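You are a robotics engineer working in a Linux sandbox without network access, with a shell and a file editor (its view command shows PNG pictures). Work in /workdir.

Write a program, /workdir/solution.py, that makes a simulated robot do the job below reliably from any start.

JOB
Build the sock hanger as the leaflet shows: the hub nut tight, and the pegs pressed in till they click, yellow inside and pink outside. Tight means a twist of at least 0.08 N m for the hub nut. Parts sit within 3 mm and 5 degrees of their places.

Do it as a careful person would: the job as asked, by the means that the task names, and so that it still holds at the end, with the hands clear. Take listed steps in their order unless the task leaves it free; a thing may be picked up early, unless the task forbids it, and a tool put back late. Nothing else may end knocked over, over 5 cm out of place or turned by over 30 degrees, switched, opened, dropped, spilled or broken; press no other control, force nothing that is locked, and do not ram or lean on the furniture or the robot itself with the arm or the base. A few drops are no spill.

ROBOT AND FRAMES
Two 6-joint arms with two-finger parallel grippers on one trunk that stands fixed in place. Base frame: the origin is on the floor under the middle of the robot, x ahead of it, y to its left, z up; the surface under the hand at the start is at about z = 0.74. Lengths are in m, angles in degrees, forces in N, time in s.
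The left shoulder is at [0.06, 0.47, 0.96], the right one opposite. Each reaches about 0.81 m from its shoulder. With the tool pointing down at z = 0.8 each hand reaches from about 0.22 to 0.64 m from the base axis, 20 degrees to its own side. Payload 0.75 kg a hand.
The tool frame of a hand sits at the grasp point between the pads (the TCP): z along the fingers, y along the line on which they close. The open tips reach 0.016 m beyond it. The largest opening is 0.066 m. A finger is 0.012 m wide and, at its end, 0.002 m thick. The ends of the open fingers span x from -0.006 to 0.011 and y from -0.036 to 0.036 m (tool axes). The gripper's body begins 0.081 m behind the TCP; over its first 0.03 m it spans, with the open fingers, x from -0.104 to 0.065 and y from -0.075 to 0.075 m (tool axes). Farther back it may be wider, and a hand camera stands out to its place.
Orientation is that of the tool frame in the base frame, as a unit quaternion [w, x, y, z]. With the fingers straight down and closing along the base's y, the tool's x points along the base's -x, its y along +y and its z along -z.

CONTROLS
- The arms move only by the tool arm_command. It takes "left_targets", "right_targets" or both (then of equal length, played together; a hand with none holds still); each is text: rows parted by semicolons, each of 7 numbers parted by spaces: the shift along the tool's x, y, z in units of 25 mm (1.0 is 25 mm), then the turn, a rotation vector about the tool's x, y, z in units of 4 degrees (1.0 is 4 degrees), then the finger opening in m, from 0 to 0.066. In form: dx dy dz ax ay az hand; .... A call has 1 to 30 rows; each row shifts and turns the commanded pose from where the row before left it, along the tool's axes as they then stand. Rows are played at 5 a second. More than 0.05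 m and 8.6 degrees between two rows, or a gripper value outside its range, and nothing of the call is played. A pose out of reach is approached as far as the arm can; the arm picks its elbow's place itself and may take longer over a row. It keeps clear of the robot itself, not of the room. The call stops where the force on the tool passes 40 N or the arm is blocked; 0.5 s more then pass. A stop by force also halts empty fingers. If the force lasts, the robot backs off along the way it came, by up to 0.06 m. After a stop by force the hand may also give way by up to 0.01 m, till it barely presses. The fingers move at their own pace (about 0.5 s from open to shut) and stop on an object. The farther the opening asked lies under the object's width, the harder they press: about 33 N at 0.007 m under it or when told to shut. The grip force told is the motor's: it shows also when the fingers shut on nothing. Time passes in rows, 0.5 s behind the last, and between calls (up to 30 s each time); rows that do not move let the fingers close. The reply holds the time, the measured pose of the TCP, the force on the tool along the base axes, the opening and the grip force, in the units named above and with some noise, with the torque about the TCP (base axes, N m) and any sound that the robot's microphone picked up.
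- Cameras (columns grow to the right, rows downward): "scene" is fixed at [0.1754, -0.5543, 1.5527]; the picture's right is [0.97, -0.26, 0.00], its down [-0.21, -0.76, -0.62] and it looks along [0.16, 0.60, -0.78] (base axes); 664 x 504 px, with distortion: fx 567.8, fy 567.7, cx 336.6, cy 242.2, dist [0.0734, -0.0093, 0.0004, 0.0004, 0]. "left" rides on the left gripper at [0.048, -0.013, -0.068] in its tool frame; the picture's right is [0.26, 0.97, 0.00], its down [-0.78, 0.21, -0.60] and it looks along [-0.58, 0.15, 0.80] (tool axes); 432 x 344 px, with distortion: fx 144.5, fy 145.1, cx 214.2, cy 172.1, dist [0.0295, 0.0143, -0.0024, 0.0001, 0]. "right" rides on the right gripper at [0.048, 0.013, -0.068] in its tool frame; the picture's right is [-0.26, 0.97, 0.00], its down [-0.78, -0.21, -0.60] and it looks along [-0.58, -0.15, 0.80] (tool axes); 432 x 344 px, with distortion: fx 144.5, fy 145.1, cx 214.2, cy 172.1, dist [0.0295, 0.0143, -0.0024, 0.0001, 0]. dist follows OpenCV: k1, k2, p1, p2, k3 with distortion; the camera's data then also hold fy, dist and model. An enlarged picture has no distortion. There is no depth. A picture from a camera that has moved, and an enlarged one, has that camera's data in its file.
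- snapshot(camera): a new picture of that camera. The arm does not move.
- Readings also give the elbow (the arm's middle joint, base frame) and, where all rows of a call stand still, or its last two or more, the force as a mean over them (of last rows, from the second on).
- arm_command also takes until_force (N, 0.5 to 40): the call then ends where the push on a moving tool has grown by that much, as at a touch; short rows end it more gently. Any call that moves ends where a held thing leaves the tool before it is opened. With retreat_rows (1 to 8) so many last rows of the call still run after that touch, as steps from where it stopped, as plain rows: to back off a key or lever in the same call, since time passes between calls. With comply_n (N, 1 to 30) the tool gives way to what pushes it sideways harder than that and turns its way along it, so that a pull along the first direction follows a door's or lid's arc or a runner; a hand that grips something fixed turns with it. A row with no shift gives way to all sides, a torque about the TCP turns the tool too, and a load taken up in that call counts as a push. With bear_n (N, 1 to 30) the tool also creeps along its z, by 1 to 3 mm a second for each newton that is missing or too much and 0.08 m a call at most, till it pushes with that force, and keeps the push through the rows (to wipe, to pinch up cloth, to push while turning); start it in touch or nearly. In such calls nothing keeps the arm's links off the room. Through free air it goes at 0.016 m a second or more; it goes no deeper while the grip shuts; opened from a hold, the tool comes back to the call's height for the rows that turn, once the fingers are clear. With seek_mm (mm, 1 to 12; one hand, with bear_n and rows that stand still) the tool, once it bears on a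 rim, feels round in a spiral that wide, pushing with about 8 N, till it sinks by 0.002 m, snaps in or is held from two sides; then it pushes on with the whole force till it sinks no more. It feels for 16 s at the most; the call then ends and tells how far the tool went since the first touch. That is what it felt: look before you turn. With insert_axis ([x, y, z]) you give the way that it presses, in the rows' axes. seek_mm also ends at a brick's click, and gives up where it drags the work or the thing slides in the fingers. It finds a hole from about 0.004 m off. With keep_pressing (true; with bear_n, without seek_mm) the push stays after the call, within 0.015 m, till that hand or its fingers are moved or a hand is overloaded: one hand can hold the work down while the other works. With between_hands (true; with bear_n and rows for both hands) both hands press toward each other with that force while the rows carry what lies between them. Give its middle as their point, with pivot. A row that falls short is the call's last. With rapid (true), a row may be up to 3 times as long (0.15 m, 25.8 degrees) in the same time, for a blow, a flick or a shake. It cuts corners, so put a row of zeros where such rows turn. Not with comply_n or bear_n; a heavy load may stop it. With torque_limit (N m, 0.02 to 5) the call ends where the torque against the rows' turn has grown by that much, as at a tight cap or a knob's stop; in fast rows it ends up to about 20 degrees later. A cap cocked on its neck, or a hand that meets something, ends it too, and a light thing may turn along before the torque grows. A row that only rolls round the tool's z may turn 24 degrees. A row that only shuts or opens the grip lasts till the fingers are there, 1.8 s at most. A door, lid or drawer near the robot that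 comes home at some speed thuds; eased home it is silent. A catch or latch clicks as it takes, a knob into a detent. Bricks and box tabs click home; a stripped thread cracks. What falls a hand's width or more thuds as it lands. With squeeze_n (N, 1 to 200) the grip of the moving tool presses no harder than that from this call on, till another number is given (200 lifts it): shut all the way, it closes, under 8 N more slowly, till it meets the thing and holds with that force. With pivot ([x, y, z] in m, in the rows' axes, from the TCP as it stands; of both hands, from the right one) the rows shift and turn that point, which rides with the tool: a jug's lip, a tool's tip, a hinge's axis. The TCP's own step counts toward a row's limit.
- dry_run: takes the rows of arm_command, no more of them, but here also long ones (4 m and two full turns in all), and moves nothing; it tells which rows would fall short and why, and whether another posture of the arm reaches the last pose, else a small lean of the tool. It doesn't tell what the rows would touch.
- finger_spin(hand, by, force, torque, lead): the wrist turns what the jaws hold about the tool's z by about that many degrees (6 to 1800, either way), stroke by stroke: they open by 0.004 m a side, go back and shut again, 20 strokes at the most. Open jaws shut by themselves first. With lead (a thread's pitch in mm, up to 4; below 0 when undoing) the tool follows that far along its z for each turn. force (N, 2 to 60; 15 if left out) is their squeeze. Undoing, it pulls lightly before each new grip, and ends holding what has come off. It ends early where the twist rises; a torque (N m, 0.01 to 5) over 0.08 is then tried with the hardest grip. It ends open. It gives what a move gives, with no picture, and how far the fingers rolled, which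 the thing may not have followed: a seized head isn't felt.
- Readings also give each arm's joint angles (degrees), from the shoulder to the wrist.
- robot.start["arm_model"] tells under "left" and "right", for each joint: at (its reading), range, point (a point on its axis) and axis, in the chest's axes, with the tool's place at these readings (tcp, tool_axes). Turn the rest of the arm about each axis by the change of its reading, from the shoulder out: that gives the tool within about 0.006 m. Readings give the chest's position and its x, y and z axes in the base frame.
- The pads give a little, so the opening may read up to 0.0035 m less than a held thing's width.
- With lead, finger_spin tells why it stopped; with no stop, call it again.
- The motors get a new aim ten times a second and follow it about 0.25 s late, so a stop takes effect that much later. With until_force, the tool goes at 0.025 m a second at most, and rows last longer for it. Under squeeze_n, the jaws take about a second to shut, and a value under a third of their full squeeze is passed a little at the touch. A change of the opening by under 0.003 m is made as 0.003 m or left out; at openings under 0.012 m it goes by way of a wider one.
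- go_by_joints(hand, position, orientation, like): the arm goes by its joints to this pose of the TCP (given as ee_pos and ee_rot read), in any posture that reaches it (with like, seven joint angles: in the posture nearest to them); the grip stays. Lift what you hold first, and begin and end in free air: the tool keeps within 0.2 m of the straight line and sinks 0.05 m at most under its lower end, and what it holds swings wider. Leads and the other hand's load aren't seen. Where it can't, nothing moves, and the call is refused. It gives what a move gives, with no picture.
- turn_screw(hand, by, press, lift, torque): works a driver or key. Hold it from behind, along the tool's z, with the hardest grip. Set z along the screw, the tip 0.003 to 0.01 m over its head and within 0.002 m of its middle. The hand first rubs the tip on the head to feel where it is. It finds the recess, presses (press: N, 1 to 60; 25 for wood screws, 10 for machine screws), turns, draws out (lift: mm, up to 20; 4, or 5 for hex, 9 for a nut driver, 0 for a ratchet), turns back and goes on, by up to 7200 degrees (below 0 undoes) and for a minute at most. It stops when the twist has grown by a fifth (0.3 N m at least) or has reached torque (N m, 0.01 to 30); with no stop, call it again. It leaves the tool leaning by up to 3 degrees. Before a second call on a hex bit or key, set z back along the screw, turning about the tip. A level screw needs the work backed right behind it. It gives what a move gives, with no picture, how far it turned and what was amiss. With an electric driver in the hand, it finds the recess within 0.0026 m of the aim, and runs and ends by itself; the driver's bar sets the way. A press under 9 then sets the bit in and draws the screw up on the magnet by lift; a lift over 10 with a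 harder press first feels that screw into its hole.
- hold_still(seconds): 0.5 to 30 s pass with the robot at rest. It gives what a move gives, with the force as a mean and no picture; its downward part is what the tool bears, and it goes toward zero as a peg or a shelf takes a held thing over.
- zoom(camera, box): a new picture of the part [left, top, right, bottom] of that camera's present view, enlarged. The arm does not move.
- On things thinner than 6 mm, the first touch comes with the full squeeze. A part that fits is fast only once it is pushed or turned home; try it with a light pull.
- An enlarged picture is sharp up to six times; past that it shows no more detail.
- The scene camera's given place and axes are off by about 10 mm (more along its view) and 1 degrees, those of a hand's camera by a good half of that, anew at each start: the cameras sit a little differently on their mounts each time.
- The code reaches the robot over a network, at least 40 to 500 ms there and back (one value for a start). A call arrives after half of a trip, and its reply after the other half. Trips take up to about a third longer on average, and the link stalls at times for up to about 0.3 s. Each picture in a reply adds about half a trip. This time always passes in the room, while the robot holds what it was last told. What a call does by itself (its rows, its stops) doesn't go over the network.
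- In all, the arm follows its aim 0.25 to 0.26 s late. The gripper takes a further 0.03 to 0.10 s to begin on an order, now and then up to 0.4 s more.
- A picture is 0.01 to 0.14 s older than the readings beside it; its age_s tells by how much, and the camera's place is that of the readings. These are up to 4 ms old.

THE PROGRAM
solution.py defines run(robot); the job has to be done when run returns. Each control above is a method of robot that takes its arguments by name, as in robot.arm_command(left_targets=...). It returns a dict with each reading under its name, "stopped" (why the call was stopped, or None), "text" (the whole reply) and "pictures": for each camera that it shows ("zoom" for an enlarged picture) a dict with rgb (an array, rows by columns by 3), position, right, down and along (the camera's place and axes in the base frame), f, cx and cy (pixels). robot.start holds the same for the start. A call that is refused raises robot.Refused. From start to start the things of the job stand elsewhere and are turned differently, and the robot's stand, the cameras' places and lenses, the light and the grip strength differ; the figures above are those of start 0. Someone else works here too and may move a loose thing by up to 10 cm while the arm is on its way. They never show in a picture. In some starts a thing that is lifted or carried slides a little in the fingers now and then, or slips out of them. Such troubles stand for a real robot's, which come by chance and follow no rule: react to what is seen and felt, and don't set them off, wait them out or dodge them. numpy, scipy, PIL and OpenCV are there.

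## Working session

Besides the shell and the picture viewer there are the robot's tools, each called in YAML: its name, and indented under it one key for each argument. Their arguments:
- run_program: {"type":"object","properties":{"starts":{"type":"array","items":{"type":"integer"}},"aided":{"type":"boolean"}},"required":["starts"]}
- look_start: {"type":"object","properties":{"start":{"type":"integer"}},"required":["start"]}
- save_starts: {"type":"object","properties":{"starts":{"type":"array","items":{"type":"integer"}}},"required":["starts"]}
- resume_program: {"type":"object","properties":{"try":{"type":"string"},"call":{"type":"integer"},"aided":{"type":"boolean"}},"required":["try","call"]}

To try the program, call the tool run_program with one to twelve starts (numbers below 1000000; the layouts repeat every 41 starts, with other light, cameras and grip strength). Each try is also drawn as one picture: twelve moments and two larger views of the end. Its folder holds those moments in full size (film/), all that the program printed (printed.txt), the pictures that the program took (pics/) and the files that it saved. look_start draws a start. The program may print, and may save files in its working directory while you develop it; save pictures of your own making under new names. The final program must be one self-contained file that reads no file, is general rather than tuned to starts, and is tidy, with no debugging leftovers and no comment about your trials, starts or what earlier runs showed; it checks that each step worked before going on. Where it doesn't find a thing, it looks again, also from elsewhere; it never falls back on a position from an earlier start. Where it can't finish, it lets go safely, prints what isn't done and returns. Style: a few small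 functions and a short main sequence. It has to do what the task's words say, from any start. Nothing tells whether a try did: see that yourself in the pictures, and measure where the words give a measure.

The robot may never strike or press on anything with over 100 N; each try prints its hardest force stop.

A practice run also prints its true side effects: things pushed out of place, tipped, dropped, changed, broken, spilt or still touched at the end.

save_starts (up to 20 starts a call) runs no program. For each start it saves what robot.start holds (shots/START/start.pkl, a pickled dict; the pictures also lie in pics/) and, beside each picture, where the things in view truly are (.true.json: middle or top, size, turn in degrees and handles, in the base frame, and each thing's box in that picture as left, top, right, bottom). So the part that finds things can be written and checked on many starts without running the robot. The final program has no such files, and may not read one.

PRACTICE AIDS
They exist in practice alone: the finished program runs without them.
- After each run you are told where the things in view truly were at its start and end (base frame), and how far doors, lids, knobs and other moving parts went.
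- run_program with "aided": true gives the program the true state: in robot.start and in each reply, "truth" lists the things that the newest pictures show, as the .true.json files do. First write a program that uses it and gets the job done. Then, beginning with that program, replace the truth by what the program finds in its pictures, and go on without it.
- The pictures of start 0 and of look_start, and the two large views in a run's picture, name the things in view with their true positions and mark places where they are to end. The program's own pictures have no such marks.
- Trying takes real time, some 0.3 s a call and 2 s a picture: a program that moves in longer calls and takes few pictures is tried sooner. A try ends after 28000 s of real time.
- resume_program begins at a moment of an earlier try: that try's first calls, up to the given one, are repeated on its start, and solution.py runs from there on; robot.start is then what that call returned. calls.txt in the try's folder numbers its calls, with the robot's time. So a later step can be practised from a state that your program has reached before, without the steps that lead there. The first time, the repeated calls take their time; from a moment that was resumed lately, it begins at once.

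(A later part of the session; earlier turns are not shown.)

```bash
cd /workdir; cat src/e_table.py src/f_handling.py
```

```text
# ---------------------------------------------------------------- the table

CELL = 5
GRID = np.stack(np.meshgrid(np.arange(150, 850, CELL), np.arange(-600, 700, CELL), [TABLE + 8], indexing='ij'), -1)[:, :, 0]


def disc(diameter):
    return cv2.getStructuringElement(cv2.MORPH_ELLIPSE, (diameter // CELL | 1,) * 2)


def cheapest(cost):
    return GRID[np.unravel_index(cost.argmin(), cost.shape)]


def cell_of(T):
    return tuple(((T[:2, 3] - GRID[0, 0, :2]) / CELL).round().astype(int).clip(0, np.array(GRID.shape[:2]) - 1))


class Table:
    """The two hands and what they know of the table: its free top, the patches of colour on it, and the things."""

    def __init__(self, robot):
        self.hands = self.left, self.right = Hand(robot, 'left'), Hand(robot, 'right')
        self.hanger, self.board, self.nut = Hanger(), Board(), Nut()
        self.patches, self.top, self.room = [], {}, None

    def park(self, hand):
        rest = pose(290, 450 * hand.sign, 1000, 180)
        if norm((hand.at() - rest)[:3, 3]) > 50:
            hand.travel(rest, 150)

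    def use(self, hand):
        for other in self.hands:
            if other is not hand:
                self.park(other)
        return hand

    def survey(self, hands, shift=0):
        """Charts the table from three places a hand. What is not wood and wider than any part is no free table top."""
        self.patches = []
        for hand in hands:
            self.top[hand] = np.zeros(GRID.shape[:2], bool)
            self.use(hand).gap = 0 if hand.held else 66
            for x, y, lean in ((320, 260, -14), (350, 210, 10), (400, 170, 30)):
                hand.travel(pose(x, (y + shift) * hand.sign, 1030, 180 - 15 * hand.sign, (0, -lean, 0)))
                self.top[hand] |= self.chart(hand.look())

    def chart(self, picture):
        wood = np.pad(picture.sample(~np.any(list(picture.masks.values()), 0), GRID) > .5, 15).astype(np.uint8)
        top = cv2.morphologyEx(cv2.morphologyEx(wood, cv2.MORPH_OPEN, disc(15)), cv2.MORPH_CLOSE, disc(125))[15:-15, 15:-15] > 0
        for colour, height in (('white', 0), ('teal', 0), ('peg', 45)):
            coloured = picture.sample(picture.masks[colour], GRID + (0, 0, height)) > .5
            count, labels = cv2.connectedComponents((top & coloured).astype(np.uint8))
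            self.patches += [(colour, GRID[labels == k]) for k in range(1, count) if (labels == k).sum() > 30]
        return top

    def cells(self, colour):
        return [cells for c, cells in self.patches if c == colour]

    def measure_room(self):
        """How far each cell is from the leaflet, the robot's stand and the sides of the area that the parts lie in."""
        parts = np.vstack([self.loose_arms(), self.plate(), self.hanger.outline(), self.nut.outline()])
        low, high = parts.min(0) - 55, parts.max(0) + 55
        top = np.any(list(self.top.values()), 0) & (GRID[..., :2] > low[:2]).all(2) & (GRID[..., 1] < high[1])
        top |= gap_to(GRID, parts) < 15
        self.room = gap_to(GRID, GRID[~top])

    def pegs(self, but=None):
        things = [thing for thing in (self.board, self.hanger) if thing is not but]
        return np.reshape([thing.where(peg)[:3, 3] for thing in things for peg in thing.pegs()], (-1, 3))

    def plate(self):
        return carried(self.board.pose, [(x, y, 0) for x in range(-72, 73, 12) for y in range(-91, 92, 13)])

    def loose_arms(self):
        """The teal cells that do not belong to the hanger."""
        patches = [cells[gap_to(cells, self.hanger.spokes()) > 26] for cells in self.cells('teal')]
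        return np.vstack([cells for cells in patches if len(cells) > 30] + [np.zeros((0, 3))])

    def clutter(self, thing):
        """Points of all that is in the way of this thing, but for the loose arms."""
        loose = [self.hanger] + [self.nut] * (self.hanger.handle.shape is not NUT)
        return np.vstack([self.plate()] + [other.outline() for other in loose if other is not thing])

    def headroom(self, thing, start, goal):
        """How high the thing has to be carried on its straight way."""
        way, radius = np.linspace(start[:3, 3], goal[:3, 3], 30), thing.radius()
        if gap_to(way, self.pegs(thing)).min() < max(radius + 12, 120) or way[:, 0].min() - radius < STAND - 85:
            return 115
        return 48 if gap_to(way, np.vstack([self.clutter(thing), self.loose_arms()])).min() < radius + 5 else 14

    def crowding(self, thing, radius):
        """For each cell: the cost of having less room than this round the thing."""
        room = np.minimum(self.room, gap_to(GRID, self.clutter(thing)))
        return 3 * (radius - room).clip(0) + .1 * (radius + 30 - room).clip(0)

    def spots(self, thing, cost):
        """For many turns of the thing: the cheapest place at which it lies clear of all else, as its cost and pose."""
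        arms, outline, spots = self.loose_arms(), thing.outline(), []
        if isinstance(thing, Arm):
            arms = arms[gap_to(arms, outline) > 25]
        gap = gap_to(GRID, np.vstack([self.clutter(thing), arms]))
        touching = (20 * (20 - gap).clip(0) + (40 - gap).clip(0)).astype(np.float32)
        for turn in turns(10):
            footprint = np.zeros((71, 71), np.uint8)
            footprint[tuple((carried(turn @ inv(thing.pose), outline)[:, :2].T / CELL + 35.5).astype(int))] = 1
            total = cost + cv2.dilate(touching, footprint)
            spots.append((total.min(), pose(*cheapest(total)[:2], thing.pose[2, 3]) @ turn))
        return spots

    def candidates(self, thing):
        """The places of the patches that may be the thing, the most likely first."""
        patches = self.cells(thing.colour)
        if thing is self.board and patches:
            patches = [np.vstack(patches)] + patches
        if thing is self.nut:
            patches = [cells for cells in patches if gap_to(cells, self.hanger.outline()).mean() > 22]
        patches.sort(key=lambda cells: abs(np.log(len(cells) * CELL ** 2 / thing.area)))
        return [pose(*np.median(cells, 0)[:2], TABLE) for cells in patches]

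    def inspect(self, thing, place, hand=None):
        """Goes to look for the thing round this place."""
        if hand is None or hand.distance(place[:3, 3]) > 760:
            hand = min(self.hands, key=lambda hand: hand.distance(place[:3, 3]))
        before, thing.pose = thing.pose, place
        self.use(hand).gap = 0 if hand.held else 66
        for _ in range(3):
            place = thing.pose
            hand.travel(hand.viewpoint(place, 150 + 8 * min(len(thing.parts) - 1, 8)))
            found = thing.search(hand)
            if norm((thing.pose - place)[:2, 3]) < 45:
                break
        thing.pose, thing.seen_by = (thing.pose, hand) if found else (before, None)
        return found

    def find(self, thing, hand=None, afresh=False):
        """Makes sure of the thing's place, as this hand sees it, and clears the way for that hand."""
        if afresh or not thing.seen_by or hand not in (thing.seen_by, None):
            self.locate(thing, hand)
        if hand:
            self.use(hand)

    def locate(self, thing, hand):
        """Looks where the thing was last, then wherever a fresh survey suggests."""
        if thing.pose is not None and self.inspect(thing, thing.pose, hand):
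            return
        for shift in (0, -70, 70):
            if thing.pose is not None or shift:
                self.survey(self.hands, shift)
            tried = np.zeros((0, 3))
            for place in self.candidates(thing):
                if len(tried) < 4 and gap_to(place[:3, 3], tried) > 50:
                    tried = np.vstack([tried, place[:3, 3]])
                    if self.inspect(thing, place, hand):
                        return
        raise Trouble(f'the {thing.name} is not to be seen')


# ---------------------------------------------------------------- handling

# How a kind of part is taken: the fingers' opening before and after, the height that clears it, the grips,
# the leans that may be added to them, and the force with which it is pressed in.
Hold = namedtuple('Hold', 'opening width hover grips leans push', defaults=((0,), 0))
Plan = namedtuple('Plan', 'hand start grip goal')

AROUND, FLIPS = range(0, 360, 20), turns(180)
LEANS = (0, 8, 16, 24, 32, 40, 46, -10, -20, -30, -40)
PITCHES = [pose(lean=(0, pitch, 0)) for pitch in (0, 7, -7, 14, -14, 21, -21, 28, -28, 35, -35, 42, -42)]
HOLDS = {ARM: Hold(30, 10.9, 22, [pose(x, 0, 3.5, yaw) for x in (38, 75) for yaw in (180, 0)], LEANS),
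         HUB: Hold(30, 10.2, 20, [pose(0, 0, 19.5, yaw) for yaw in AROUND], LEANS),
         NUT: Hold(49, 29.7, 20, [pose(0, 0, 9, yaw) for yaw in AROUND], LEANS),
         **{peg: Hold(30, 10.9, 60, [pose(0, 0, 10, 180) @ pitch for pitch in PITCHES], push=28) for peg in PEGS.values()}}
TOPS = {ARM: [(x, 0, 15.5) for x in (0, 55, 110)], HUB: ring(37, 15.6, n=6), NUT: ring(27, 4, n=8)}


def effort(hand, T, opening, pegs):
    """0 for an easy pose of the hand, more for an awkward one, and infinite if it is out of reach or collides."""
    stretch, body = hand.stretch(T), carried(T, BODY)
    if stretch > 592 or body[:, 2].min() < TABLE + 15:
        return np.inf
    jaws = carried(T, np.vstack([finger(side * opening / 2, (0, 25, 50, 75)) for side in (1., -1.)]))
    body_gap, jaws_gap = (gap_to(points[points[:, 2] < TABLE + 84], pegs).min(initial=99) for points in (body, jaws))
    if body_gap < 22 or jaws_gap < 5 or jaws[:, 0].min() < STAND - 80:
        return np.inf
    roll, cramped = abs(hand.roll(T)), max(0, STAND - 40 - jaws[:, 0].min(), 240 - hand.distance(T[:3, 3]))
    tight = max(0, 16 - jaws_gap, 30 - body_gap)
    return max(0, stretch - 552) ** 2 / 25 + 3 * max(0, roll - 165) + roll / 100 + 2 * (cramped + tight)


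def plan(table, hands, hold, starts, goals, limits=(999, 999), moved=None):
    """The easiest way to take a part at one of the starts and move it to one of the goals, each given with its cost.

    The limits are those of the effort at both ends. The plan's grip is the hand's pose in the part's frame.
    """
    def reachable(hand, T):
        key = hand, *six(T).round()
        if key not in verdicts and len(verdicts) < 80:
            verdicts[key] = table.use(hand).can_reach(T, hold.opening)
        return verdicts.get(key)

    options, verdicts, pegs = [], {}, (table.pegs(), table.pegs(moved))
    for hand, (i, start), grip, lean in itertools.product(hands, enumerate(starts), hold.grips, hold.leans):
        T = hand.leaned(start @ grip @ pose(z=6), lean) @ pose(z=-6)
        T, aslant = raised(T, hold.opening / 2 * abs(T[2, 1])), abs(T[2, 1])
        first = effort(hand, T, hold.opening, pegs[0]) if aslant < .4 else np.inf
        for k, (cost, goal) in enumerate(goals if first < limits[0] else ()):
            last = effort(hand, goal @ inv(start) @ T, hold.opening, pegs[1])
            if last < limits[1]:
                options.append((cost + first + last + 60 * aslant + norm(lean_of(T)), Plan(hand, i, inv(start) @ T, k)))
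    for _, choice in sorted(options, key=lambda option: option[0]):
        hand, goal = choice.hand, goals[choice.goal][1] @ choice.grip
        if reachable(hand, starts[choice.start] @ choice.grip) and reachable(hand, hand.strained(hold.push, goal)):
            return choice
    return None


def hover(hand, thing, part, grip, height):
    """Comes down on the grip, which is given in the part's frame, and looks twice on the way."""
    def goal(height):
        return raised(level(thing.where(part)) @ grip, height)

    hand.travel(goal(height + 35))
    if thing.refit(hand, hand.look(thing.outline(45, part)), 20, give=thing.give):
        hand.land(goal(height))
        if thing.focus(hand, hand.look(thing.outline(30, part)), part, 6):
            return hand.land(goal(0), rise=height)
    raise Trouble(f'the {thing.name} is not where it was')


def approach(hand, thing, part, grip):
    """Brings the open fingers down round the part and shuts them."""
    hold = HOLDS[part.shape]
    hand.gap = hold.opening
    hover(hand, thing, part, grip, hold.hover)
    hand.grip(0)
    if abs(hand.width() - hold.width) > 3.5:
        hand.let_go(hold.hover + 20)
        raise Trouble(f'the fingers missed the {thing.name}')


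def take(hand, thing, part, grip, height):
    approach(hand, thing, part, grip)
    hand.held = Part(part.shape, inv(grip), GRIPPED)
    hand.origin, thing.seen_by = level(thing.where(part)), None
    hand.held.place = inv(hand.at()) @ hand.origin
    hand.lift(height)
    check_held(hand)


def check_held(hand):
    if abs(hand.width() - HOLDS[hand.held.shape].width) > 3.5:
        hand.held = None
        raise Trouble('a part slipped out of the fingers')


def put(hand, goal, height=100):
    """Carries the held part at this height and sets it down on the table."""
    goal = pose(*goal[:2, 3], hand.origin[2, 3], yaw_of(goal)) @ inv(hand.held.home)
    hand.travel(raised(goal, min(height, 25)), goal[2, 3] + height - TABLE)
    check_held(hand)
    for depth in (0, 4, 8, 12):
        hand.move(raised(goal, -depth), step=4)
        if hand.at()[2, 3] > goal[2, 3] - depth + 3:
            break
    hand.let_go(40)


def drag(table, hands, thing, part):
    """Slides a thing that cannot be gripped to an easier place, with the tips of the shut fingers pressed on its top."""
    away = norm(GRID - thing.pose[:3, 3], axis=2)
    cost = np.minimum(*(hand.toil(GRID, 35) for hand in table.hands)) + table.crowding(thing, 45) + 4 * (away - 70).clip(0)
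    shift, start = pose(*(cheapest(cost) - thing.pose[:3, 3])[:2]), thing.where(part)
    hold = Hold(0, 0, 22, [pose(*top, yaw) for top in TOPS[part.shape] for yaw in range(0, 360, 30)], LEANS)
    choice = plan(table, hands, hold, [start], [(0, shift @ start)], moved=thing)
    if not choice:
        raise Trouble(f'the {thing.name} is out of reach')
    hand = choice.hand
    table.find(thing, hand)
    hand.gap = 0
    hover(hand, thing, part, choice.grip, hold.hover)
    hand.press(hand.load() + 6)
    hand.move(shift @ hand.at(), step=5)
    hand.lift(40)
    thing.pose, thing.seen_by = shift @ thing.pose, None


def bring(table, thing, part, spots):
    """Moves the thing to one of the spots or, if neither hand can, between the hands, from where the other one can."""
    free = [hand for hand in table.hands if not hand.held]
    between = np.maximum(*(hand.toil(GRID) for hand in table.hands)) + table.crowding(thing, thing.radius())
    for spots in (spots, table.spots(thing, between)):
        goals = [(cost, spot @ part.place) for cost, spot in spots if cost < min(cost for cost, _ in spots) + 40]
        choice = plan(table, free, HOLDS[part.shape], [thing.where(part)], goals, (35, 60), thing)
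        if choice:
            table.find(thing, choice.hand)
            goal = goals[choice.goal][1]
            height = table.headroom(thing, thing.pose, goal)
            take(choice.hand, thing, part, choice.grip, min(height, 45))
            put(choice.hand, goal, height)
            thing.pose = goal @ inv(part.place)
            return
    drag(table, free, thing, part)


def compare(hand, hanger, part):
    """The held part's offset from its seat, from one picture of both."""
    check_held(hand)
    toward = pose(*hanger.where(part)[:3, 3], yaw_of(hand.at()))
    picture = hand.look(carried(toward, box(-45, 75, 55, 0, 20)))
    hand.find_held(picture)
    if not hanger.focus(hand, picture, part):
        raise Trouble('the hanger is not where it was')
    return six(inv(hanger.where(part)) @ hand.at() @ hand.held.place)[:3]


def insert(hand, hanger, part, contact, clear=125):
    """Lowers the held part till it has entered its seat, which it first meets at the height of contact."""
    def goal(height):
        return raised(level(hanger.where(part)), contact + height) @ inv(hand.held.place)

    for shift in [(0, 0, 0)] * 2 + list(ring(1, 0, n=4)):
        hand.travel(goal(45), clear)
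        check_held(hand)
        if not hanger.refit(hand, hand.look(hanger.outline(30)), 25, give=FREE):
            raise Trouble('the hanger is not where it was')
        compare(hand, hanger, part)
        hand.land(goal(12))
        compare(hand, hanger, part)
        hand.land(pose(*shift) @ goal(-4), rise=22)
        offset = compare(hand, hanger, part)
        if offset[2] > contact - 2.5 and norm(offset[:2]) < 2:
            hand.press(hand.load() + 4)
            offset = compare(hand, hanger, part)
        if offset[2] < contact - 2 and norm(offset[:2]) < 3.5:
            return offset[2]
        hand.lift(14)
    raise Trouble('a part does not go into its seat')


def leave(table, hand, part):
    """Lets go of the held part, and counts it to the hanger unless a fresh look shows its seat empty."""
    hanger = table.hanger
    hand.let_go(HOLDS[part.shape].hover + 20)
    hanger.parts.append(part)
    table.find(hanger, hand, afresh=True)
    if part.match < .3:
        hanger.parts.remove(part)
        raise Trouble('a part did not stay in its seat')
```

```bash
cd /workdir; cat src/g_job.py src/z_debug.py
```

```text
# ---------------------------------------------------------------- the job

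def persist(step, table, *arguments, tries=8):
    """Repeats a step that runs into trouble, until so many tries have added no part to the hanger."""
    setbacks = []
    while True:
        try:
            if setbacks:
                start_over(table)
            return step(table, *arguments)
        except Trouble as trouble:
            setbacks.append(len(table.hanger.parts))
            if setbacks.count(setbacks[-1]) == tries:
                raise
            print(f'{trouble}; trying again')


def start_over(table):
    """Doubts all places, and puts back what is held unless it is a peg."""
    for thing in (table.hanger, table.board, table.nut):
        thing.seen_by = None
    for hand in table.hands:
        if hand.held:
            hand.lift(50)
            if hand.held.shape.colour not in PEGS:
                put(hand, hand.origin)


def look_round(table):
    """Finds the cameras' places, the hands' tilt, the parts and the free room."""
    for hand in table.hands:
        for y in (200, 330, 80):
            table.use(hand).travel(pose(340, y * hand.sign, 960, 180))
            if hand.find_fingers():
                break
        else:
            raise Trouble(f'the {hand.side} camera does not show its fingers')
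    table.survey(table.hands[::-1])
    table.find(table.hanger, table.left)
    table.find(table.board, table.right)
    table.survey(table.hands[::-1])
    table.find(table.nut)
    table.measure_room()


def place_hub(table):
    """Brings the hub to where the left hand reaches all its pins and the arms have room."""
    def roll(T):
        return max(abs(hand.roll(T @ seat @ HOLDS[ARM].grips[0])) for seat in hanger.free_seats())

    hand, hanger = table.left, table.hanger
    for moves in range(4):
        table.find(hanger, hand if hand.distance(hanger.pose[:3, 3]) < 600 else None)
        table.survey([hand])
        cost = 2 * hand.toil(GRID, 65) + table.crowding(hanger, 160)
        spots = table.spots(hanger, cost + .1 * (160 - gap_to(GRID, table.loose_arms())).clip(0))
        spots = [spot for spot in spots if roll(spot[1]) < 160]
        gain = cost[cell_of(hanger.pose)] - cost[cell_of(min(spots, key=lambda spot: spot[0])[1])]
        if moves == 3 or (gain < (90 if hanger.arms or moves else 50) and roll(hanger.pose) < 168):
            return
        bring(table, hanger, hanger.handle, spots)


def fetch(table, thing, grips, goals):
    """Takes the thing with the left hand from straight above, after bringing it nearer if need be.

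    Returns the number of the goal that this grip suits best.
    """
    hand, part = table.left, thing.parts[0]
    for _ in range(5):
        choice = plan(table, [hand], HOLDS[part.shape]._replace(grips=grips, leans=[0]), [thing.where(part)], goals, (25, 999))
        if choice:
            table.find(thing, hand)
            take(hand, thing, part, choice.grip, 45)
            return choice.goal
        cost = 2 * hand.toil(GRID, 35) + table.crowding(thing, 65) + .05 * norm(GRID - thing.pose[:3, 3], axis=2)
        bring(table, thing, part, [spot for spot in table.spots(thing, cost) if abs(hand.roll(spot[1])) > 40])
        table.find(thing, hand)
    raise Trouble(f'the {thing.name} does not get within reach')


def find_arm(table):
    """A loose arm: first those that lie in the hanger's way, then those that are easiest to reach."""
    arm = Arm(table.hanger)
    for shift in (0, -70, 70):
        if shift:
            table.survey(table.hands[::-1], shift)
        cells = table.loose_arms()
        for _ in range(4):
            if len(cells):
                away = norm(cells[:, :2] - table.hanger.pose[:2, 3], axis=1).clip(0, 170)
                around = norm(cells - cells[(away + .05 * table.left.distance(cells)).argmin()], axis=1) < 70
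                if table.inspect(arm, pose(*cells[around].mean(0)[:2], TABLE), table.left):
                    return arm
                cells = cells[~around]
    raise Trouble('no loose arm is to be seen')


def seat_arm(table):
    hand, hanger = table.left, table.hanger
    place_hub(table)
    arm, others, seats = find_arm(table), table.loose_arms(), hanger.free_seats()
    others = others[gap_to(others, carried(arm.where(arm.parts[0]), SPINE)) > 30]
    goals = [(5 * max(0, 40 - gap_to(carried(hanger.pose @ seat, SPINE), others).min()), hanger.pose @ seat) for seat in seats]
    part = Part(ARM, seats[fetch(table, arm, HOLDS[ARM].grips[:1], goals)], SWINGS)
    height = insert(hand, hanger, part, 10.2, 8 + table.headroom(arm, arm.pose, hanger.pose))
    hand.move(raised(hand.at(), -1.5 - height), step=2.5)
    if compare(hand, hanger, part)[2] > 2.5:
        raise Trouble('the arm does not go down on its pin')
    leave(table, hand, part)


def seat_arms(table):
    while table.hanger.free_seats():
        seat_arm(table)


def screw(hand, angle, force, **options):
    """Turns the held nut clockwise while pressing on it. False if the turn was stopped."""
    n = int(np.ceil(angle / 22.5))
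    return hand.play([np.zeros(6)] * 4 + [np.r_[np.zeros(5), angle / n]] * n, bear_n=force, **options)


def start_nut(table):
    """Sets the nut on the post, where its thread catches."""
    hand, hanger = table.left, table.hanger
    if hanger.handle.shape is NUT:
        return
    table.find(hanger, hand)
    table.find(table.nut)
    table.patches = []
    grips = [grip @ ON_AXIS for grip in HOLDS[NUT].grips]
    fetch(table, table.nut, grips, [(0, hanger.pose @ pose(0, 0, NUT_HOME, yaw)) for yaw in AROUND])
    yaw = hand.bearing(hanger.pose) + 180 - yaw_of(hanger.pose @ inv(hand.held.home))
    part = Part(NUT, pose(0, 0, NUT_HOME, yaw), SCREWED)
    clear = 8 + table.headroom(table.nut, table.nut.pose, hanger.pose)
    part.place = raised(part.home, insert(hand, hanger, part, 13.7, clear))
    screw(hand, 150, 8)
    leave(table, hand, part)


def tighten_nut(table):
    """Screws the nut down until the hanger, pressed hard on the table, turns along with it."""
    hand, hanger = table.left, table.hanger
    nut = hanger.handle
    for _ in range(16):
        table.find(hanger, hand)
        yaw = hand.bearing(hanger.pose) + 180 + 150 - yaw_of(hanger.where(nut))
        approach(hand, hanger, nut, pose(yaw=yaw) @ HOLDS[NUT].grips[0] @ ON_AXIS)
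        before, height = yaw_of(hanger.pose), nut.place[2, 3] - NUT_HOME
        turned = screw(hand, 300, 14, torque_limit=.12)
        hand.let_go(30)
        table.find(hanger, hand, afresh=True)
        if height < 1.2 and (not turned or abs(wrap(yaw_of(hanger.pose) - before)) > 25):
            nut.give, nut.place = None, nut.home
            return
    raise Trouble('the nut does not get tight')


def choose_site(table):
    """The hand that is to set most of the pegs, and the place near it where the hanger can be turned round."""
    options = []
    for hand in table.hands:
        cost = 3 * table.crowding(table.hanger, 160) + 3 * (table.left.distance(GRID) - 630).clip(0)
        cost += 2 * np.minimum(*(either.toil(GRID) for either in table.hands))
        cost += .5 * hand.toil(GRID, 110) + 3 * (hand.distance(GRID) - 630).clip(0)
        options.append((cost.min() + 5 * max(0, hand.distance(table.pegs()).max() - 600), hand, cheapest(cost)))
    return min(options, key=lambda option: option[0])[1:]


def turn_hanger(table, hand, site, colour, starts, grips):
    """Sets the hanger down at the site, turned so that pegs taken at these starts get easily into its empty holes."""
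    def cost(spot):
        pegs = np.vstack([table.pegs(hanger), carried(spot @ inv(hanger.pose), table.pegs(table.board))])
        holes = [spot @ arm.home @ HOLES[colour] for arm in hanger.free_arms(colour)]
        taking = [min(effort(hand, start @ grip, opening, pegs) for start in starts) + norm(lean_of(grip)) / 2 for grip in grips]
        setting = [[effort(hand, hand.strained(10, hole @ grip), opening, pegs) for grip in grips] for hole in holes]
        totals = np.add(taking, setting).min(1)
        return 2 * totals.clip(0, 40).sum() + min(totals.min(), 200)

    hanger, opening = table.hanger, HOLDS[PEGS[colour]].opening
    spots = [pose(*site[:2], hanger.pose[2, 3]) @ turn for turn in turns(10)]
    spots = [spot for spot in spots if norm(six(inv(hanger.pose) @ spot)[[0, 1, 5]]) > 20]
    bring(table, hanger, hanger.handle, [(cost(spot), spot) for spot in spots])


def swivel_peg(table, main, peg):
    """The other hand turns a far peg in its slot, so that the main hand can reach it by leaning along its length."""
    board, hand, hold = table.board, next(hand for hand in table.hands if hand is not main), HOLDS[peg.shape]
    start, grips = level(board.where(peg)), [flip @ grip for flip in FLIPS for grip in hold.grips]
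    turn = pose(yaw=wrap(main.bearing(start) + 20 - yaw_of(start), 180))
    choice = plan(table, [hand], hold._replace(grips=grips, push=0), [start], [(0, start @ turn)], (20, 20))
    if choice and abs(yaw_of(turn)) > 10:
        table.find(board, hand)
        approach(hand, board, peg, choice.grip)
        hand.move(hand.at() @ inv(choice.grip) @ turn @ choice.grip)
        hand.let_go(80)
        peg.home, peg.place = peg.home @ turn, peg.place @ turn
        table.find(board, main)


def fetch_peg(table, main, site, colour):
    """Takes a peg of this colour with a grip that suits one of the empty holes. Returns the hand that holds it."""
    hanger, board, hold = table.hanger, table.board, HOLDS[PEGS[colour]]
    if not board.pegs([colour]):
        raise Trouble(f'no {colour} peg is left in the board')
    for limit in (0, 40, 80, 999):
        table.find(hanger)
        table.find(board)
        pegs = [(peg, flip) for peg in board.pegs([colour]) for flip in FLIPS]
        starts = [level(board.where(peg)) @ flip for peg, flip in pegs]
        goals = [(0, hanger.where(arm) @ HOLES[colour]) for arm in hanger.free_arms(colour)]
        choice = (plan(table, table.hands, hold._replace(grips=hold.grips[:7]), starts, goals, (20, 20))
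                  or plan(table, [main], hold, starts, goals, (999, limit)))
        if choice:
            hand, (peg, flip) = choice.hand, pegs[choice.start]
            table.find(hanger, hand)
            table.find(board, hand)
            peg.home, peg.place = peg.home @ flip, peg.place @ flip
            take(hand, board, peg, choice.grip, 85)
            board.parts.remove(peg)
            board.seen_by = hand
            return hand
        stretches = [min(main.stretch(start @ grip) for grip in hold.grips) for start in starts]
        if limit == 0 and min(stretches) > 575:
            swivel_peg(table, main, pegs[np.argmin(stretches)][0])
        else:
            turn_hanger(table, main, site, colour, starts, hold.grips)
    raise Trouble(f'no {colour} peg and hole are within reach')


def set_peg(table, main, site, colour):
    hanger = table.hanger
    hand = next((hand for hand in table.hands if hand.held), None) or fetch_peg(table, main, site, colour)
    parts = [Part(PEGS[colour], HOLES[colour], SNAPPED, arm) for arm in hanger.free_arms(colour)]
    hold = HOLDS[PEGS[colour]]._replace(grips=[inv(hand.held.home)])
    table.find(hanger, hand)
    start = hand.at() @ hand.held.home
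    choice = plan(table, [hand], hold, [start], [(0, hanger.where(part)) for part in parts])
    if not choice:
        turn_hanger(table, hand, site, colour, [start], hold.grips)
        raise Trouble(f'no hole for the {colour} peg is within reach')
    part, hand.clicked = parts[choice.goal], False
    insert(hand, hanger, part, 9.8)
    for _ in range(3):
        hand.press(36)
        part.fast = hand.clicked or compare(hand, hanger, part)[2] < 1
        if part.fast:
            break
        hand.unload()
    leave(table, hand, part)


def set_pegs(table, main, site, colour):
    while table.hanger.free_arms(colour):
        set_peg(table, main, site, colour)


def place_hanger(table):
    """Brings the hanger to where the left hand reaches the ends of all its arms."""
    hanger = table.hanger
    cost = table.left.toil(GRID, 140) + table.crowding(hanger, 160)
    for _ in range(3):
        table.find(hanger)
        if cost[cell_of(hanger.pose)] > cost.min() + 30:
            bring(table, hanger, hanger.handle, table.spots(hanger, cost))


def nudge(table, arm, angle):
    """Turns an arm by nearly closing the fingers round the place to which its pink peg is to come."""
    hanger, start = table.hanger, table.hanger.where(arm)
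    grips = [pose(yaw=angle) @ raised(HOLES['pink'], 16) @ flip @ pitch for flip in FLIPS for pitch in PITCHES]
    choice = plan(table, table.hands, Hold(60, 14, 50, grips), [start], [(0, start)])
    if not choice:
        raise Trouble('an arm that has swung aside is out of reach')
    hand = choice.hand
    table.find(hanger, hand)
    hand.gap = 60
    hover(hand, hanger, arm, choice.grip, 50)
    hand.grip(14)
    hand.grip(36)
    hand.lift(70)
    table.find(hanger, hand, afresh=True)


def align_arms(table):
    """Brings each arm that has swung aside back to the middle of its slot. A push that falls short is made longer."""
    hanger, beyond = table.hanger, np.full(6, .8)
    place_hanger(table)
    table.find(hanger, table.left)
    for pushes in range(20):
        swings = hanger.swings()
        k = abs(swings).argmax()
        if abs(swings[k]) < .9 + pushes / 30:
            return
        nudge(table, hanger.arms[k], np.clip(-swings[k] - np.sign(swings[k]) * beyond[k], -9, 9))
        if abs(swings[k]) < 5:
            beyond[k] = np.clip(beyond[k] + .7 * np.sign(swings[k]) * hanger.swings()[k], 0, 3)
    raise Trouble('the arms do not stay in line')


def check_pegs(table):
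    loose = [peg for peg in table.hanger.pegs() if not peg.fast or peg.match < .2]
    if loose:
        raise Trouble(f'{len(loose)} of the pegs did not click or do not show in their holes')


def withdraw(table):
    for hand in table.hands:
        try:
            if hand.held:
                hand.lift(50)
                put(hand, hand.origin)
            table.park(hand)
        except Trouble as trouble:
            print(f'The {hand.side} hand did not withdraw: {trouble}.')


def run(robot):
    table = Table(robot)
    try:
        persist(look_round, table, tries=2)
        persist(seat_arms, table)
        persist(start_nut, table)
        persist(tighten_nut, table)
        hand, site = choose_site(table)
        persist(set_pegs, table, hand, site, 'yellow')
        persist(set_pegs, table, hand, site, 'pink')
        persist(align_arms, table, tries=2)
        check_pegs(table)
    except Trouble as trouble:
        print(f'Not finished: {trouble}.')
    withdraw(table)


# ================================================================ development only
import pickle, time
np.set_printoptions(precision=1, suppress=True, linewidth=220)
FILM = []
def draw(picture, items, tag=''):
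    im = picture.rgb.copy(); view = inv(picture.eye); items = [(m, view @ T, c) for m, T, c in items]
    for k, (m, T, c) in enumerate(items):
        X = carried(T, m.points[m.visible(T, [(a, b) for j, (a, b, _) in enumerate(items) if j != k])])
        for u in picture.pixels(X[X[:, 2] > 10]): cv2.circle(im, tuple(int(round(a * 16)) for a in u.clip(-2e3, 2e3)), 10, c, -1, cv2.LINE_AA, 4)
    im = cv2.resize(im, (432, 344)); cv2.putText(im, '%d %s' % (len(FILM), tag), (3, 14), 0, .5, (0, 0, 255), 1); FILM.append(cv2.imencode('.jpg', im, [1, 92])[1])
def savefilm():
    for k in range(0, len(FILM), 20):
        o = [cv2.imdecode(a, 1) for a in FILM[k:k + 20]]; o += [o[0] * 0] * (-len(o) % 4); cv2.imwrite('f%02d.jpg' % (k // 20), np.vstack([np.hstack(o[i:i + 4]) for i in range(0, len(o), 4)])[:, :, ::-1])
_pinit = Picture.__init__
def _p(self, data, eye, wood): _pinit(self, data, eye, wood); self.rgb = data['rgb']; self.data = data
Picture.__init__ = _p
_fit = fit
def fit(picture, parts, guesses, blockers=(), *a, **kw):
    T, q = _fit(picture, parts, guesses, blockers, *a, **kw)
    draw(picture, [(p.shape, T @ p.in_model(), (255, 0, 0)) for p in parts] + [(m, P, (0, 0, 255)) for m, P in blockers], 'q%.2f t%.0f' % (q, Hand.reply['clock']))
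    return T, q
PICS = []
_look = Hand.look
def _lk(self, points=None):
    p = _look(self, points); d = p.data
    PICS.append(dict(d, rgb=cv2.imencode('.jpg', d['rgb'], [1, 95])[1], eye=p.eye, at=self.at(), gap=self.width(), side=self.side, wood=self.wood, frame=len(FILM), truth=truth(), clock=Hand.reply['clock']))
    T = frame(Rotation.from_quat(np.roll(self.read('ee_rot'), -1)).as_matrix(), 1000 * self.read('ee_pos'))
    e = carried(inv(T), 1000 * np.array(d['position'])) - [48, -13 * self.sign, -68]
    e = e - self.__dict__.setdefault("e0", e)
    if norm(e) > 2.5: print('   MOVING', len(FILM), e)
    return p
Hand.look = _lk
_play = Hand.play
def _pl(self, rows, **kw):
    ok = _play(self, rows, **kw)
    extra = [l for l in Hand.reply['text'].split('\n') if not l.startswith(('left_', 'right_', 'clock', 'chest', 'left joints', 'right joints', 'truth', 'stops so'))]
    if extra: print('   >>', Hand.reply['clock'], extra)
    return ok
Hand.play = _pl
def state(h, tag=''):
    print(tag, 't', Hand.reply['clock'], 'at', h.at()[:3, 3], 'yaw %.1f' % yaw_of(h.at()), lean_of(h.at())[:2], 'F', h.read('contact_force'), 'M', h.read('ft_torque') * 100, 'gap %.1f' % h.width())
def truth(name=''):
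    return [(t['name'], np.array(t['centre']) * 1000, t['yaw'], t['tilt']) for t in Hand.reply.get('truth') or [] if name in t['name']]
_run = run
class Capped(Exception): pass
CAP = globals().get('CAP', 5200)
class Counted:
    def __init__(s, robot): s.__dict__['r'] = robot
    def __setattr__(s, k, v): setattr(s.r, k, v)
    def __getattr__(s, k):
        v = getattr(s.r, k)
        if k in ('start', 'Refused'): return v
        def g(**kw):
            NCALL[0] += 1
            if Hand.reply and Hand.reply['clock'] > CAP: raise Capped
            return v(**kw)
        return g
def run(robot):
    import sys, io
    t = time.process_time(); robot = Counted(robot); out, sys.stdout = sys.stdout, open('log.txt', 'w')
    if 'left' not in robot.start.get('pictures', {}) or 'right' not in robot.start.get('pictures', {}):
        a, b = robot.snapshot(camera='left'), robot.snapshot(camera='right'); robot.start = {**robot.start, **b, 'pictures': {**a['pictures'], **b['pictures']}}
    try: _run(robot)
    except Capped: print('CAPPED')
    finally:
        savefilm(); pickle.dump(PICS, open('pics.pkl', 'wb')); pickle.dump(STATES, open('states.pkl', 'wb'))
        if truth('hanger'): pickle.dump(Hand.reply['truth'], open('truth.pkl', 'wb'))
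        print('cpu %.0f' % (time.process_time() - t), 'frames', len(FILM), 'pictures', len(PICS)); sys.stdout.close(); sys.stdout = out
        print(''.join([l for l in open('log.txt') if not l.startswith((' ', '==', 'tilts'))][-12:]))
```

```bash
cd /workdir; cat dev/log.py; cat dev/res.py dev/ed.py dev/w.py dev/chk.py; ls dev; ls runs | tail -15
```

```text
def _wrap(name, after=None):
    f = globals()[name]
    def g(*a, **k):
        r = f(*a, **k)
        if after: print(' ', name, 'f%d t%.0f' % (len(FILM), Hand.reply['clock']), *after(r, *a))
        return r
    globals()[name] = g
_wrap('compare', lambda r, h, H, *a: (r, 'q%.2f %.2f' % (h.held.match, H.match), 'F%.0f' % h.load(), six(inv(h.held.home) @ h.held.place)[[0, 2, 4]]))
_wrap('take', lambda r, h, th, p, g, ht: (h.side, th.name, th.where(p)[:3, 3], 'q%.2f gap %.1f' % (th.match, h.width()), 'lean %.0f' % norm(lean_of(g)), six(inv(h.held.home) @ h.held.place)[:3]))
_wrap('put', lambda r, h, g, ht=100: (g[:3, 3], round(yaw_of(g)), 'height', ht))
_wrap('drag', lambda r, t, hs, th, p: (th.name, th.pose[:3, 3]))
_wrap('nudge', lambda r, t, arm, a: (t.hanger.arms.index(arm), '%.1f' % a, t.hanger.swings()))
_wrap('leave', lambda r, t, h, p: ('q%.2f part %.2f' % (t.hanger.match, p.match), p.shape.colour, h.clicked, six(inv(p.home) @ p.place)))
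_wrap('screw', lambda r, h, a, f: (r, a, 'roll %.0f' % h.roll(h.at()), 'z %.1f' % h.at()[2, 3], h.read('ft_torque')[2] * 100))
_wrap('swivel_peg', lambda r, t, h, p: (yaw_of(p.home),))
_wrap('choose_site', lambda r, t: (r[0].side, r[1]))
_wrap('hover', lambda r, h, th, p, g, ht: (h.side, th.name, 'q%.2f' % th.match, 'lean %.0f' % norm(lean_of(g)), 'stretch %.0f' % h.stretch(h.at()), 'off', six(inv(level(th.where(p)) @ g) @ h.at())[:3], *([g[:3, 3], th.swings()] if ht == 50 else [])))
_st = Hand.straighten
def _s(self, T):
    if norm(lean_of(T)) > 2.5: print('   tilt', self.side, 'f%d' % len(FILM), lean_of(T)[:2], six(frame(self.tilt, [0, 0, 0]))[3:5])
    return _st(self, T)
Hand.straighten = _s
def _save(name):
    f = globals()[name]
    def g(table, *a):
        hs = [dict((k, v) for k, v in h.__dict__.items() if k != 'robot') for h in table.hands]
        STATES.append((name, NCALL[0], pack(table), a and (a[0].side, a[1], a[2]))); print('==', name, 'call', NCALL[0], 't%.0f' % Hand.reply['clock'])
        return f(table, *a)
    globals()[name] = g
STATES, NCALL = [], [0]
def _shapes(): return dict(hub=HUB, arm=ARM, nut=NUT, plate=PLATE, **PEGS)
def pack(table):
    name = {id(v): k for k, v in _shapes().items()}
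    def parts(t): return [(name[id(p.shape)], p.home.copy(), p.give, t.parts.index(p.parent) if p.parent else None, p.place.copy()) for p in t.parts]
    return dict(hands=[dict(camera=h.camera, tilt=h.tilt, wood=h.wood, gap=h.gap) for h in table.hands], room=table.room, patches=list(table.patches),
                things=[(t.pose, parts(t)) for t in (table.hanger, table.board, table.nut)])
def unpack(robot, d):
    table = Table(robot); table.room, table.patches = d['room'], d['patches']
    for h, v in zip(table.hands, d['hands']): h.__dict__.update(v)
    for t, (T, parts) in zip((table.hanger, table.board, table.nut), d['things']):
        t.pose, t.parts = T, []
        for n, home, give, parent, place in parts:
            if n in HOLES and parent is not None: home, give, place = HOLES[n], SNAPPED, place if norm((place - HOLES[n])[:3, 3]) < 3 else HOLES[n]
            if n == 'arm': home = min(SEATS, key=lambda s: norm(s - home))
            t.parts.append(Part(_shapes()[n], home, give, None if parent is None else t.parts[parent])); t.parts[-1].place = place; t.parts[-1].fast = True
    return table
for _n in ('seat_arm', 'start_nut', 'tighten_nut', 'set_peg', 'align_arms'): _save(_n)
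_ins = Table.inspect
def _i(self, thing, place, hand=None):
    r = _ins(self, thing, place, hand)
    print(' inspect', thing.name, 'f%d t%.0f' % (len(FILM), Hand.reply['clock']), place[:2, 3], r, 'q%.2f' % thing.match, *((thing.seen_by.side, thing.pose[:3, 3], round(yaw_of(thing.pose))) if r else ()), thing.swings() if thing.name == 'hub' and thing.arms else '')
    return r
Table.inspect = _i
_mr = Table.measure_room
def _m(self):
    _mr(self); im = np.dstack([self.room.clip(0, 200).astype(np.uint8)] * 3)
    for c, v in (('white', (255, 0, 0)), ('teal', (0, 255, 255)), ('peg', (255, 255, 0))):
        for cells in self.cells(c): i = ((cells[:, :2] - GRID[0, 0, :2]) / CELL).astype(int); im[i[:, 0], i[:, 1]] = v
    FILM.append(cv2.imencode('.jpg', cv2.resize(im[::-1, ::-1], (432, 344), interpolation=0))[1]); print('tilts', [np.degrees(Rotation.from_matrix(h.tilt).as_rotvec()) for h in self.hands])
Table.measure_room = _m
_plan = plan
def plan(table, hands, hold, starts, goals, *a, **k):
    n, t0 = NCALL[0], time.process_time(); r = _plan(table, hands, hold, starts, goals, *a, **k)
    if not r or NCALL[0] - n > 4: print('   plan', r and r.hand.side, 'calls', NCALL[0] - n, 'cpu %.1f' % (time.process_time() - t0), starts[0][:2, 3], *a[:1])
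    return r
#!/usr/bin/env python
"""res.py RUN CALL [experiment file]: builds a solution that goes on from the state saved at that call"""
import sys, glob, pickle, base64, zlib, os
run=f'/workdir/runs/{sys.argv[1]}'
S=pickle.load(open(run+'/states.pkl','rb')); name,call,d,a=[s for s in S if s[1]==int(sys.argv[2])][0]
code=f'''
import pickle, base64, zlib
SAVED = pickle.loads(zlib.decompress(base64.b64decode({base64.b64encode(zlib.compress(pickle.dumps((name,d,a))))!r})))
NCALL[0] = {call}
'''
code+=open(sys.argv[3]).read() if len(sys.argv)>3 else '''
def run(robot):
    name, d, a = SAVED; table = unpack(robot, d); hanger = table.hanger
    try:
        persist(seat_arms, table); persist(start_nut, table)
        if name in ('seat_arm', 'start_nut', 'tighten_nut'): persist(tighten_nut, table)
        hand, site = choose_site(table)
        if a and a[1].ndim == 1: hand, site = getattr(table, a[0]), a[1]
        for colour in HOLES: persist(set_pegs, table, hand, site, colour)
        persist(align_arms, table, tries=2); check_pegs(table)
    except Trouble as trouble: print(f'Not finished: {trouble}.')
    withdraw(table)
'''
open('/workdir/dev/tmp.py','w').write(open('/workdir/dev/log.py').read()+code); os.system('cd /workdir && ./build.sh dev/tmp.py'); print(os.path.basename(run), name, call)
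def sub(f, a, b, n=1):
    f='/workdir/src/'+f; s=open(f).read(); assert a in s, (f,a); open(f,'w').write(s.replace(a,b,n))
def swap(f, start, end, new):
    """replace from 'start' up to (not including) 'end'"""
    f='/workdir/src/'+f; s=open(f).read(); a=s.index(start); b=s.index(end,a+1) if end else len(s); open(f,'w').write(s[:a]+new+s[b:])
import cv2,numpy as np,sys
o=[]
for a in sys.argv[1:]:
    if ':' in a: run,a=a.split(':')
    for k in range(int(a.split('-')[0]),int(a.split('-')[-1])+1):
        im=cv2.imread(f'runs/{run}/f{k//20:02d}.jpg');k%=20;o.append(im[344*(k//4):344*(k//4+1),432*(k%4):432*(k%4+1)])
n=min(4,len(o));o+=[o[0]*0]*(-len(o)%n)
cv2.imwrite('dev/a.png',np.vstack([np.hstack(o[i:i+n]) for i in range(0,len(o),n)]))
import sys,glob,pickle,numpy as np,re
np.set_printoptions(precision=1,suppress=True,linewidth=200)
def R(a): a=np.radians(a); return np.array([[np.cos(a),-np.sin(a)],[np.sin(a),np.cos(a)]])
for d in sorted(glob.glob(f'/workdir/runs/{sys.argv[1]}*')):
    try: T=pickle.load(open(d+'/truth.pkl','rb'))
    except Exception: print(d,'no truth'); continue
    g=lambda k:[t for t in T if k in t['name']]
    if not g('hub'): print(d,'no hub'); continue
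    hub=g('hub')[0]; arms=g('hanger arm'); c=np.mean([np.array(a['centre'][:2])*1000-R(a['yaw'])@[83,0] for a in arms],0)
    sw=np.array([(a['yaw']-hub['yaw']+30)%60-30 for a in arms])
    print(d.split('/')[-1],len(arms),'swing',sw,'nut',[round(n['centre'][2]*1000,1) for n in g('nut')],'pegs',len(g('peg')))
    for col in ('yellow','pink'):
        P=g(col); e=[]
        for p in P:
            v=np.array(p['centre'][:2])*1000-c; k=round((np.degrees(np.arctan2(v[1],v[0]))-hub['yaw'])/60); a=hub['yaw']+60*k
            e.append((np.linalg.norm(v-R(a)@[83 if col=='yellow' else 138,0]),(p['yaw']-a+90)%180-90,p['centre'][2]*1000,p['tilt']))
        if e: e=np.array(e); print('   ',col,'off',e[:,0],'yaw',e[:,1],'z',e[:,2].max(),'tilt',e[:,3].max())
Varm.pkl
Vhub.pkl
Vpeg.pkl
a.png
arm1.pkl
arm2.pkl
arm3.pkl
b.png
c1.py
chk.py
col.py
e1.py
e10.py
e11.py
e12.py
e2.py
e3.py
e4.py
e5.py
e6.py
e7.py
e8.py
e9.py
ed.py
ed1.py
ed2.py
ed3.py
fd.py
hub1.pkl
hub2.pkl
hub3.pkl
j1.py
k1.py
k2.py
k20.pkl
k20.png
k21.pkl
k21.png
k3.py
k4.pkl
k4.png
k4.py
lay.py
lay2.py
lay3.py
lib0.py
log.py
m0.png
m1.png
m12.png
m18.png
m6.png
maps.py
mont.py
n1.py
n2.py
o.py
p1.py
p2.py
p3.py
p4.py
pl.py
q1.py
q2.py
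q3.py
q4.py
r100.png
r181.png
r237.png
res.py
rob.py
rooms.py
s1.py
s2.py
sk.py
slide.py
src_033
src_034b
src_035
src_041
t.py
tmp.py
trk.py
v.py
view.py
vis.py
w.py
x1.py
x2.py
x3.py
x4.py
x5.py
038_start0
039_start10
040_start19
041_start0
041_start10
041_start18
041_start19
041_start24
041_start26
041_start27
041_start29
041_start30
041_start33
041_start34
041_start6
```

```bash
cd /workdir; cat dev/o.py dev/s1.py dev/x2.py dev/rooms.py; grep -n "did not stay" -B12 -A3 runs/041_start27/log.txt | head -60
```

```text
import glob,json,pickle,time,sys
for f in sorted(glob.glob('/workdir/src/[a-y]_*.py')): exec(open(f).read())
from PIL import Image
np.set_printoptions(precision=1, suppress=True, linewidth=220)
def loadpic(f):
    d=json.load(open(f.replace('.png','.json')));d['rgb']=np.array(Image.open(f).convert('RGB'))
    eye=frame(np.c_[d['right'],d['down'],d['along']],1000*np.array(d['position']));return d,eye
def pics(run):
    P=pickle.load(open(f'/workdir/runs/{run}/pics.pkl','rb'))
    for d in P: d['rgb']=cv2.imdecode(d['rgb'],1)
    return P
class Fake:
    def __init__(s,d): s.d=d;s.held=None;s.wood=d['wood']
    def at(s): return s.d['at']
    def width(s): return s.d['gap']
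    def straighten(s,T): print('  lean',lean_of(T));return level(T)
    blockers=Hand.blockers
def picture(d):
    p=Picture(d,d['eye'],d['wood']);p.rgb=d['rgb'];return p
run=None
exec(open('/workdir/src/z_debug.py').read().split('_pinit')[0])
def show(n=4):
    o=[cv2.imdecode(a,1) for a in FILM];n=min(n,len(o));o+=[o[0]*0]*(-len(o)%n);cv2.imwrite('/workdir/dev/a.png',np.vstack([np.hstack(o[i:i+n]) for i in range(0,len(o),n)])[:,:,::-1])
_fit=fit
def fit(picture, parts, guesses, blockers=(), *a, **kw):
    T, q = _fit(picture, parts, guesses, blockers, *a, **kw)
    draw(picture, [(p.shape, T @ p.in_model(), (255, 0, 0)) for p in parts] + [(m, P, (0, 0, 255)) for m, P in blockers], 'q%.2f' % q)
    return T, q
import pickle,time,sys,os
os.system('./build.sh dev/log.py')
src=open('solution.py').read().split('def _wrap(name')[0]+'''
STATES=[]
def _shapes(): return dict(hub=HUB, arm=ARM, nut=NUT, plate=PLATE, **PEGS)
'''+'def unpack'+open('dev/log.py').read().split('def unpack')[1].split('for _n in')[0]
exec(src); np.set_printoptions(precision=0, suppress=True, linewidth=220)
class R:
    class Refused(Exception): pass
    start=pickle.load(open('shots/16/start.pkl','rb'))
    def dry_run(s,**k): return {'text':'every row is in reach'}
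def load(run,k):
    S=pickle.load(open(f'runs/{run}/states.pkl','rb')); s=S[k] if isinstance(k,int) else [x for x in S if x[0]==k][0]
    return unpack(R(),s[2]),s
Table.find=lambda *a,**k:None; Table.survey=lambda *a,**k:None; Table.use=lambda s,h:h
LOG=[]
def take(h,th,p,g,ht):
    if th.name=='peg board':
        h.held=Part(p.shape,inv(g)); T=th.where(p)@g; h.at=lambda:T; LOG.append('%s%d'%(h.side[0],norm(lean_of(g))))
    else: LOG.append('[%s %s lean %d'%(h.side,th.name,round(norm(lean_of(g)))))
def put(h,g,ht): LOG.append('to %s h%d]'%(g[:2,3],ht))
def insert(h,H,p,c,*a): LOG[-1]+='/%d'%h.stretch(H.where(p)@inv(h.held.home)); h.clicked=True
def leave(t,h,p): t.hanger.parts.append(p); h.held=None
def hover(h,th,p,g,ht): LOG.append('%s%d/%d'%(h.side[0],norm(lean_of(g)),h.stretch(th.where(p)@g)))
for n in ('press','grip','lift','move'): setattr(Hand,n,lambda *a,**k:None)
def approach(h,th,p,g): LOG.append('swivel %s%d'%(h.side[0],norm(lean_of(g))))
Hand.let_go=lambda *a:None
exec(open('dev/s1.py').read())
import json
def things(n):
    T={}
    for c in ('scene','left','right'):
        for t in json.load(open(f'/workdir/shots/{n}/pics/000_{c}.true.json'))['things']: T[(t['name'],tuple(t['centre']))]=t
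    return list(T.values())
exec('def board'+open('dev/lay3.py').read().split('def board')[1].split('def layout')[0])
for n in map(int,sys.argv[1:]):
    t,s=load('035_start19','set_peg'); t.board.pose=board(n)[0]; t.patches=[]
    for p,c in zip(t.board.pegs(),'pyyypyypppyp'): p.shape=PEGS['pink' if c=='p' else 'yellow']
    parts=np.vstack([t.plate(),[[*np.array(x['centre'][:2])*1000,0] for x in things(n)]])
    top=(GRID[...,0]>max(160,parts[:,0].min()-75))&(GRID[...,0]<parts[:,0].max()+60)&(GRID[...,1]>parts[:,1].min()-55)&(GRID[...,1]<650); t.room=gap_to(GRID,GRID[~top])
    t.hanger.pose=pose(400,260,740,20); LOG.clear(); t0=time.time()
    h,site=choose_site(t)
    try:
        for c in HOLES: set_pegs(t,h,site,c); LOG.append('|')
        for arm in t.hanger.arms: nudge(t,arm,3)
    except Trouble as e: LOG.append(str(e).upper())
    print(n,t.board.pose[:2,3],h.side,site[:2],'%.0fs'%(time.time()-t0),*LOG,flush=True)
import pickle,glob,cv2,numpy as np,sys
o=[]
for s in sys.argv[2:]:
    run=f'runs/{sys.argv[1]}_start{s}'; d=pickle.load(open(run+'/states.pkl','rb'))[0][2]
    im=np.dstack([(d['room'].clip(0,190)+60*(d['room']>0)).astype(np.uint8)]*3)
    for c,cells in d['patches']:
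        i=((cells[:,:2]-(150,-600))/5).astype(int); im[i[:,0],i[:,1]]={'white':(0,0,255),'teal':(255,255,0),'peg':(0,255,255)}[c]
    a=cv2.resize(im[::-1,::-1],(520,280),interpolation=0); b=cv2.resize(cv2.imread(f'shots/{s}/pics/000_scene.png'),(369,280)); cv2.putText(a,s,(5,25),0,1,(0,255,0),2)
    o.append(np.hstack([a,b]))
o+=[o[0]*0]*(len(o)%2)
cv2.imwrite('dev/a.png',np.vstack([np.hstack(o[i:i+2]) for i in range(0,len(o),2)]))
119-   >> 1189.5 ['heard: snap']
120- inspect hub f187 t1212 [330.3 112.7] True q0.87 right [327.2 110.4 742.3] -48 [11.1  8.2  6.9 -5.1  0.2 -0.3]
121-  leave f187 t1212 q0.87 part 0.94 yellow True [ 0.  -0.  -0.   0.1  0.1 -0.6]
122-== set_peg call 708 t1212
123-  hover f189 t1231 right peg board q0.92 lean 7 stretch 534 off [ 1.   0.6 -0.9]
124-  take f189 t1240 right peg board [ 437.8 -116.3  759.2] q0.92 gap 10.9 lean 7 [1.3 0.6 1. ]
125-  compare f192 t1248 [-2.   6.5 67.8] q0.94 0.83 F1 [1.1 0.1 0.2]
126-  compare f194 t1254 [-1.4 -1.6 25.4] q0.92 0.84 F2 [1.1 0.2 0.2]
127-  compare f196 t1259 [-0.3 -0.2  8.1] q0.94 0.78 F2 [0.4 0.7 2.6]
128-  compare f198 t1263 [-0.1 -0.1  6.6] q0.91 0.79 F6 [0.4 0.8 2.6]
129-   >> 1270.0 ['heard: snap']
130- inspect hub f201 t1292 [331.  112.2] True q0.83 right [328.5 107.9 743. ] -49 [13.8  8.1  9.6 -4.9  1.1  0.4]
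131:a part did not stay in its seat; trying again
132-== set_peg call 755 t1292
133- inspect hub f204 t1307 [328.5 107.9] True q0.85 left [328.5 109.2 737.9] -48 [14.   8.2  9.9 -4.3  1.1  1. ]
134- inspect peg board f206 t1319 [ 491.  -102.3] True q0.83 right [ 489.8 -102.3  741.6] -9 
```

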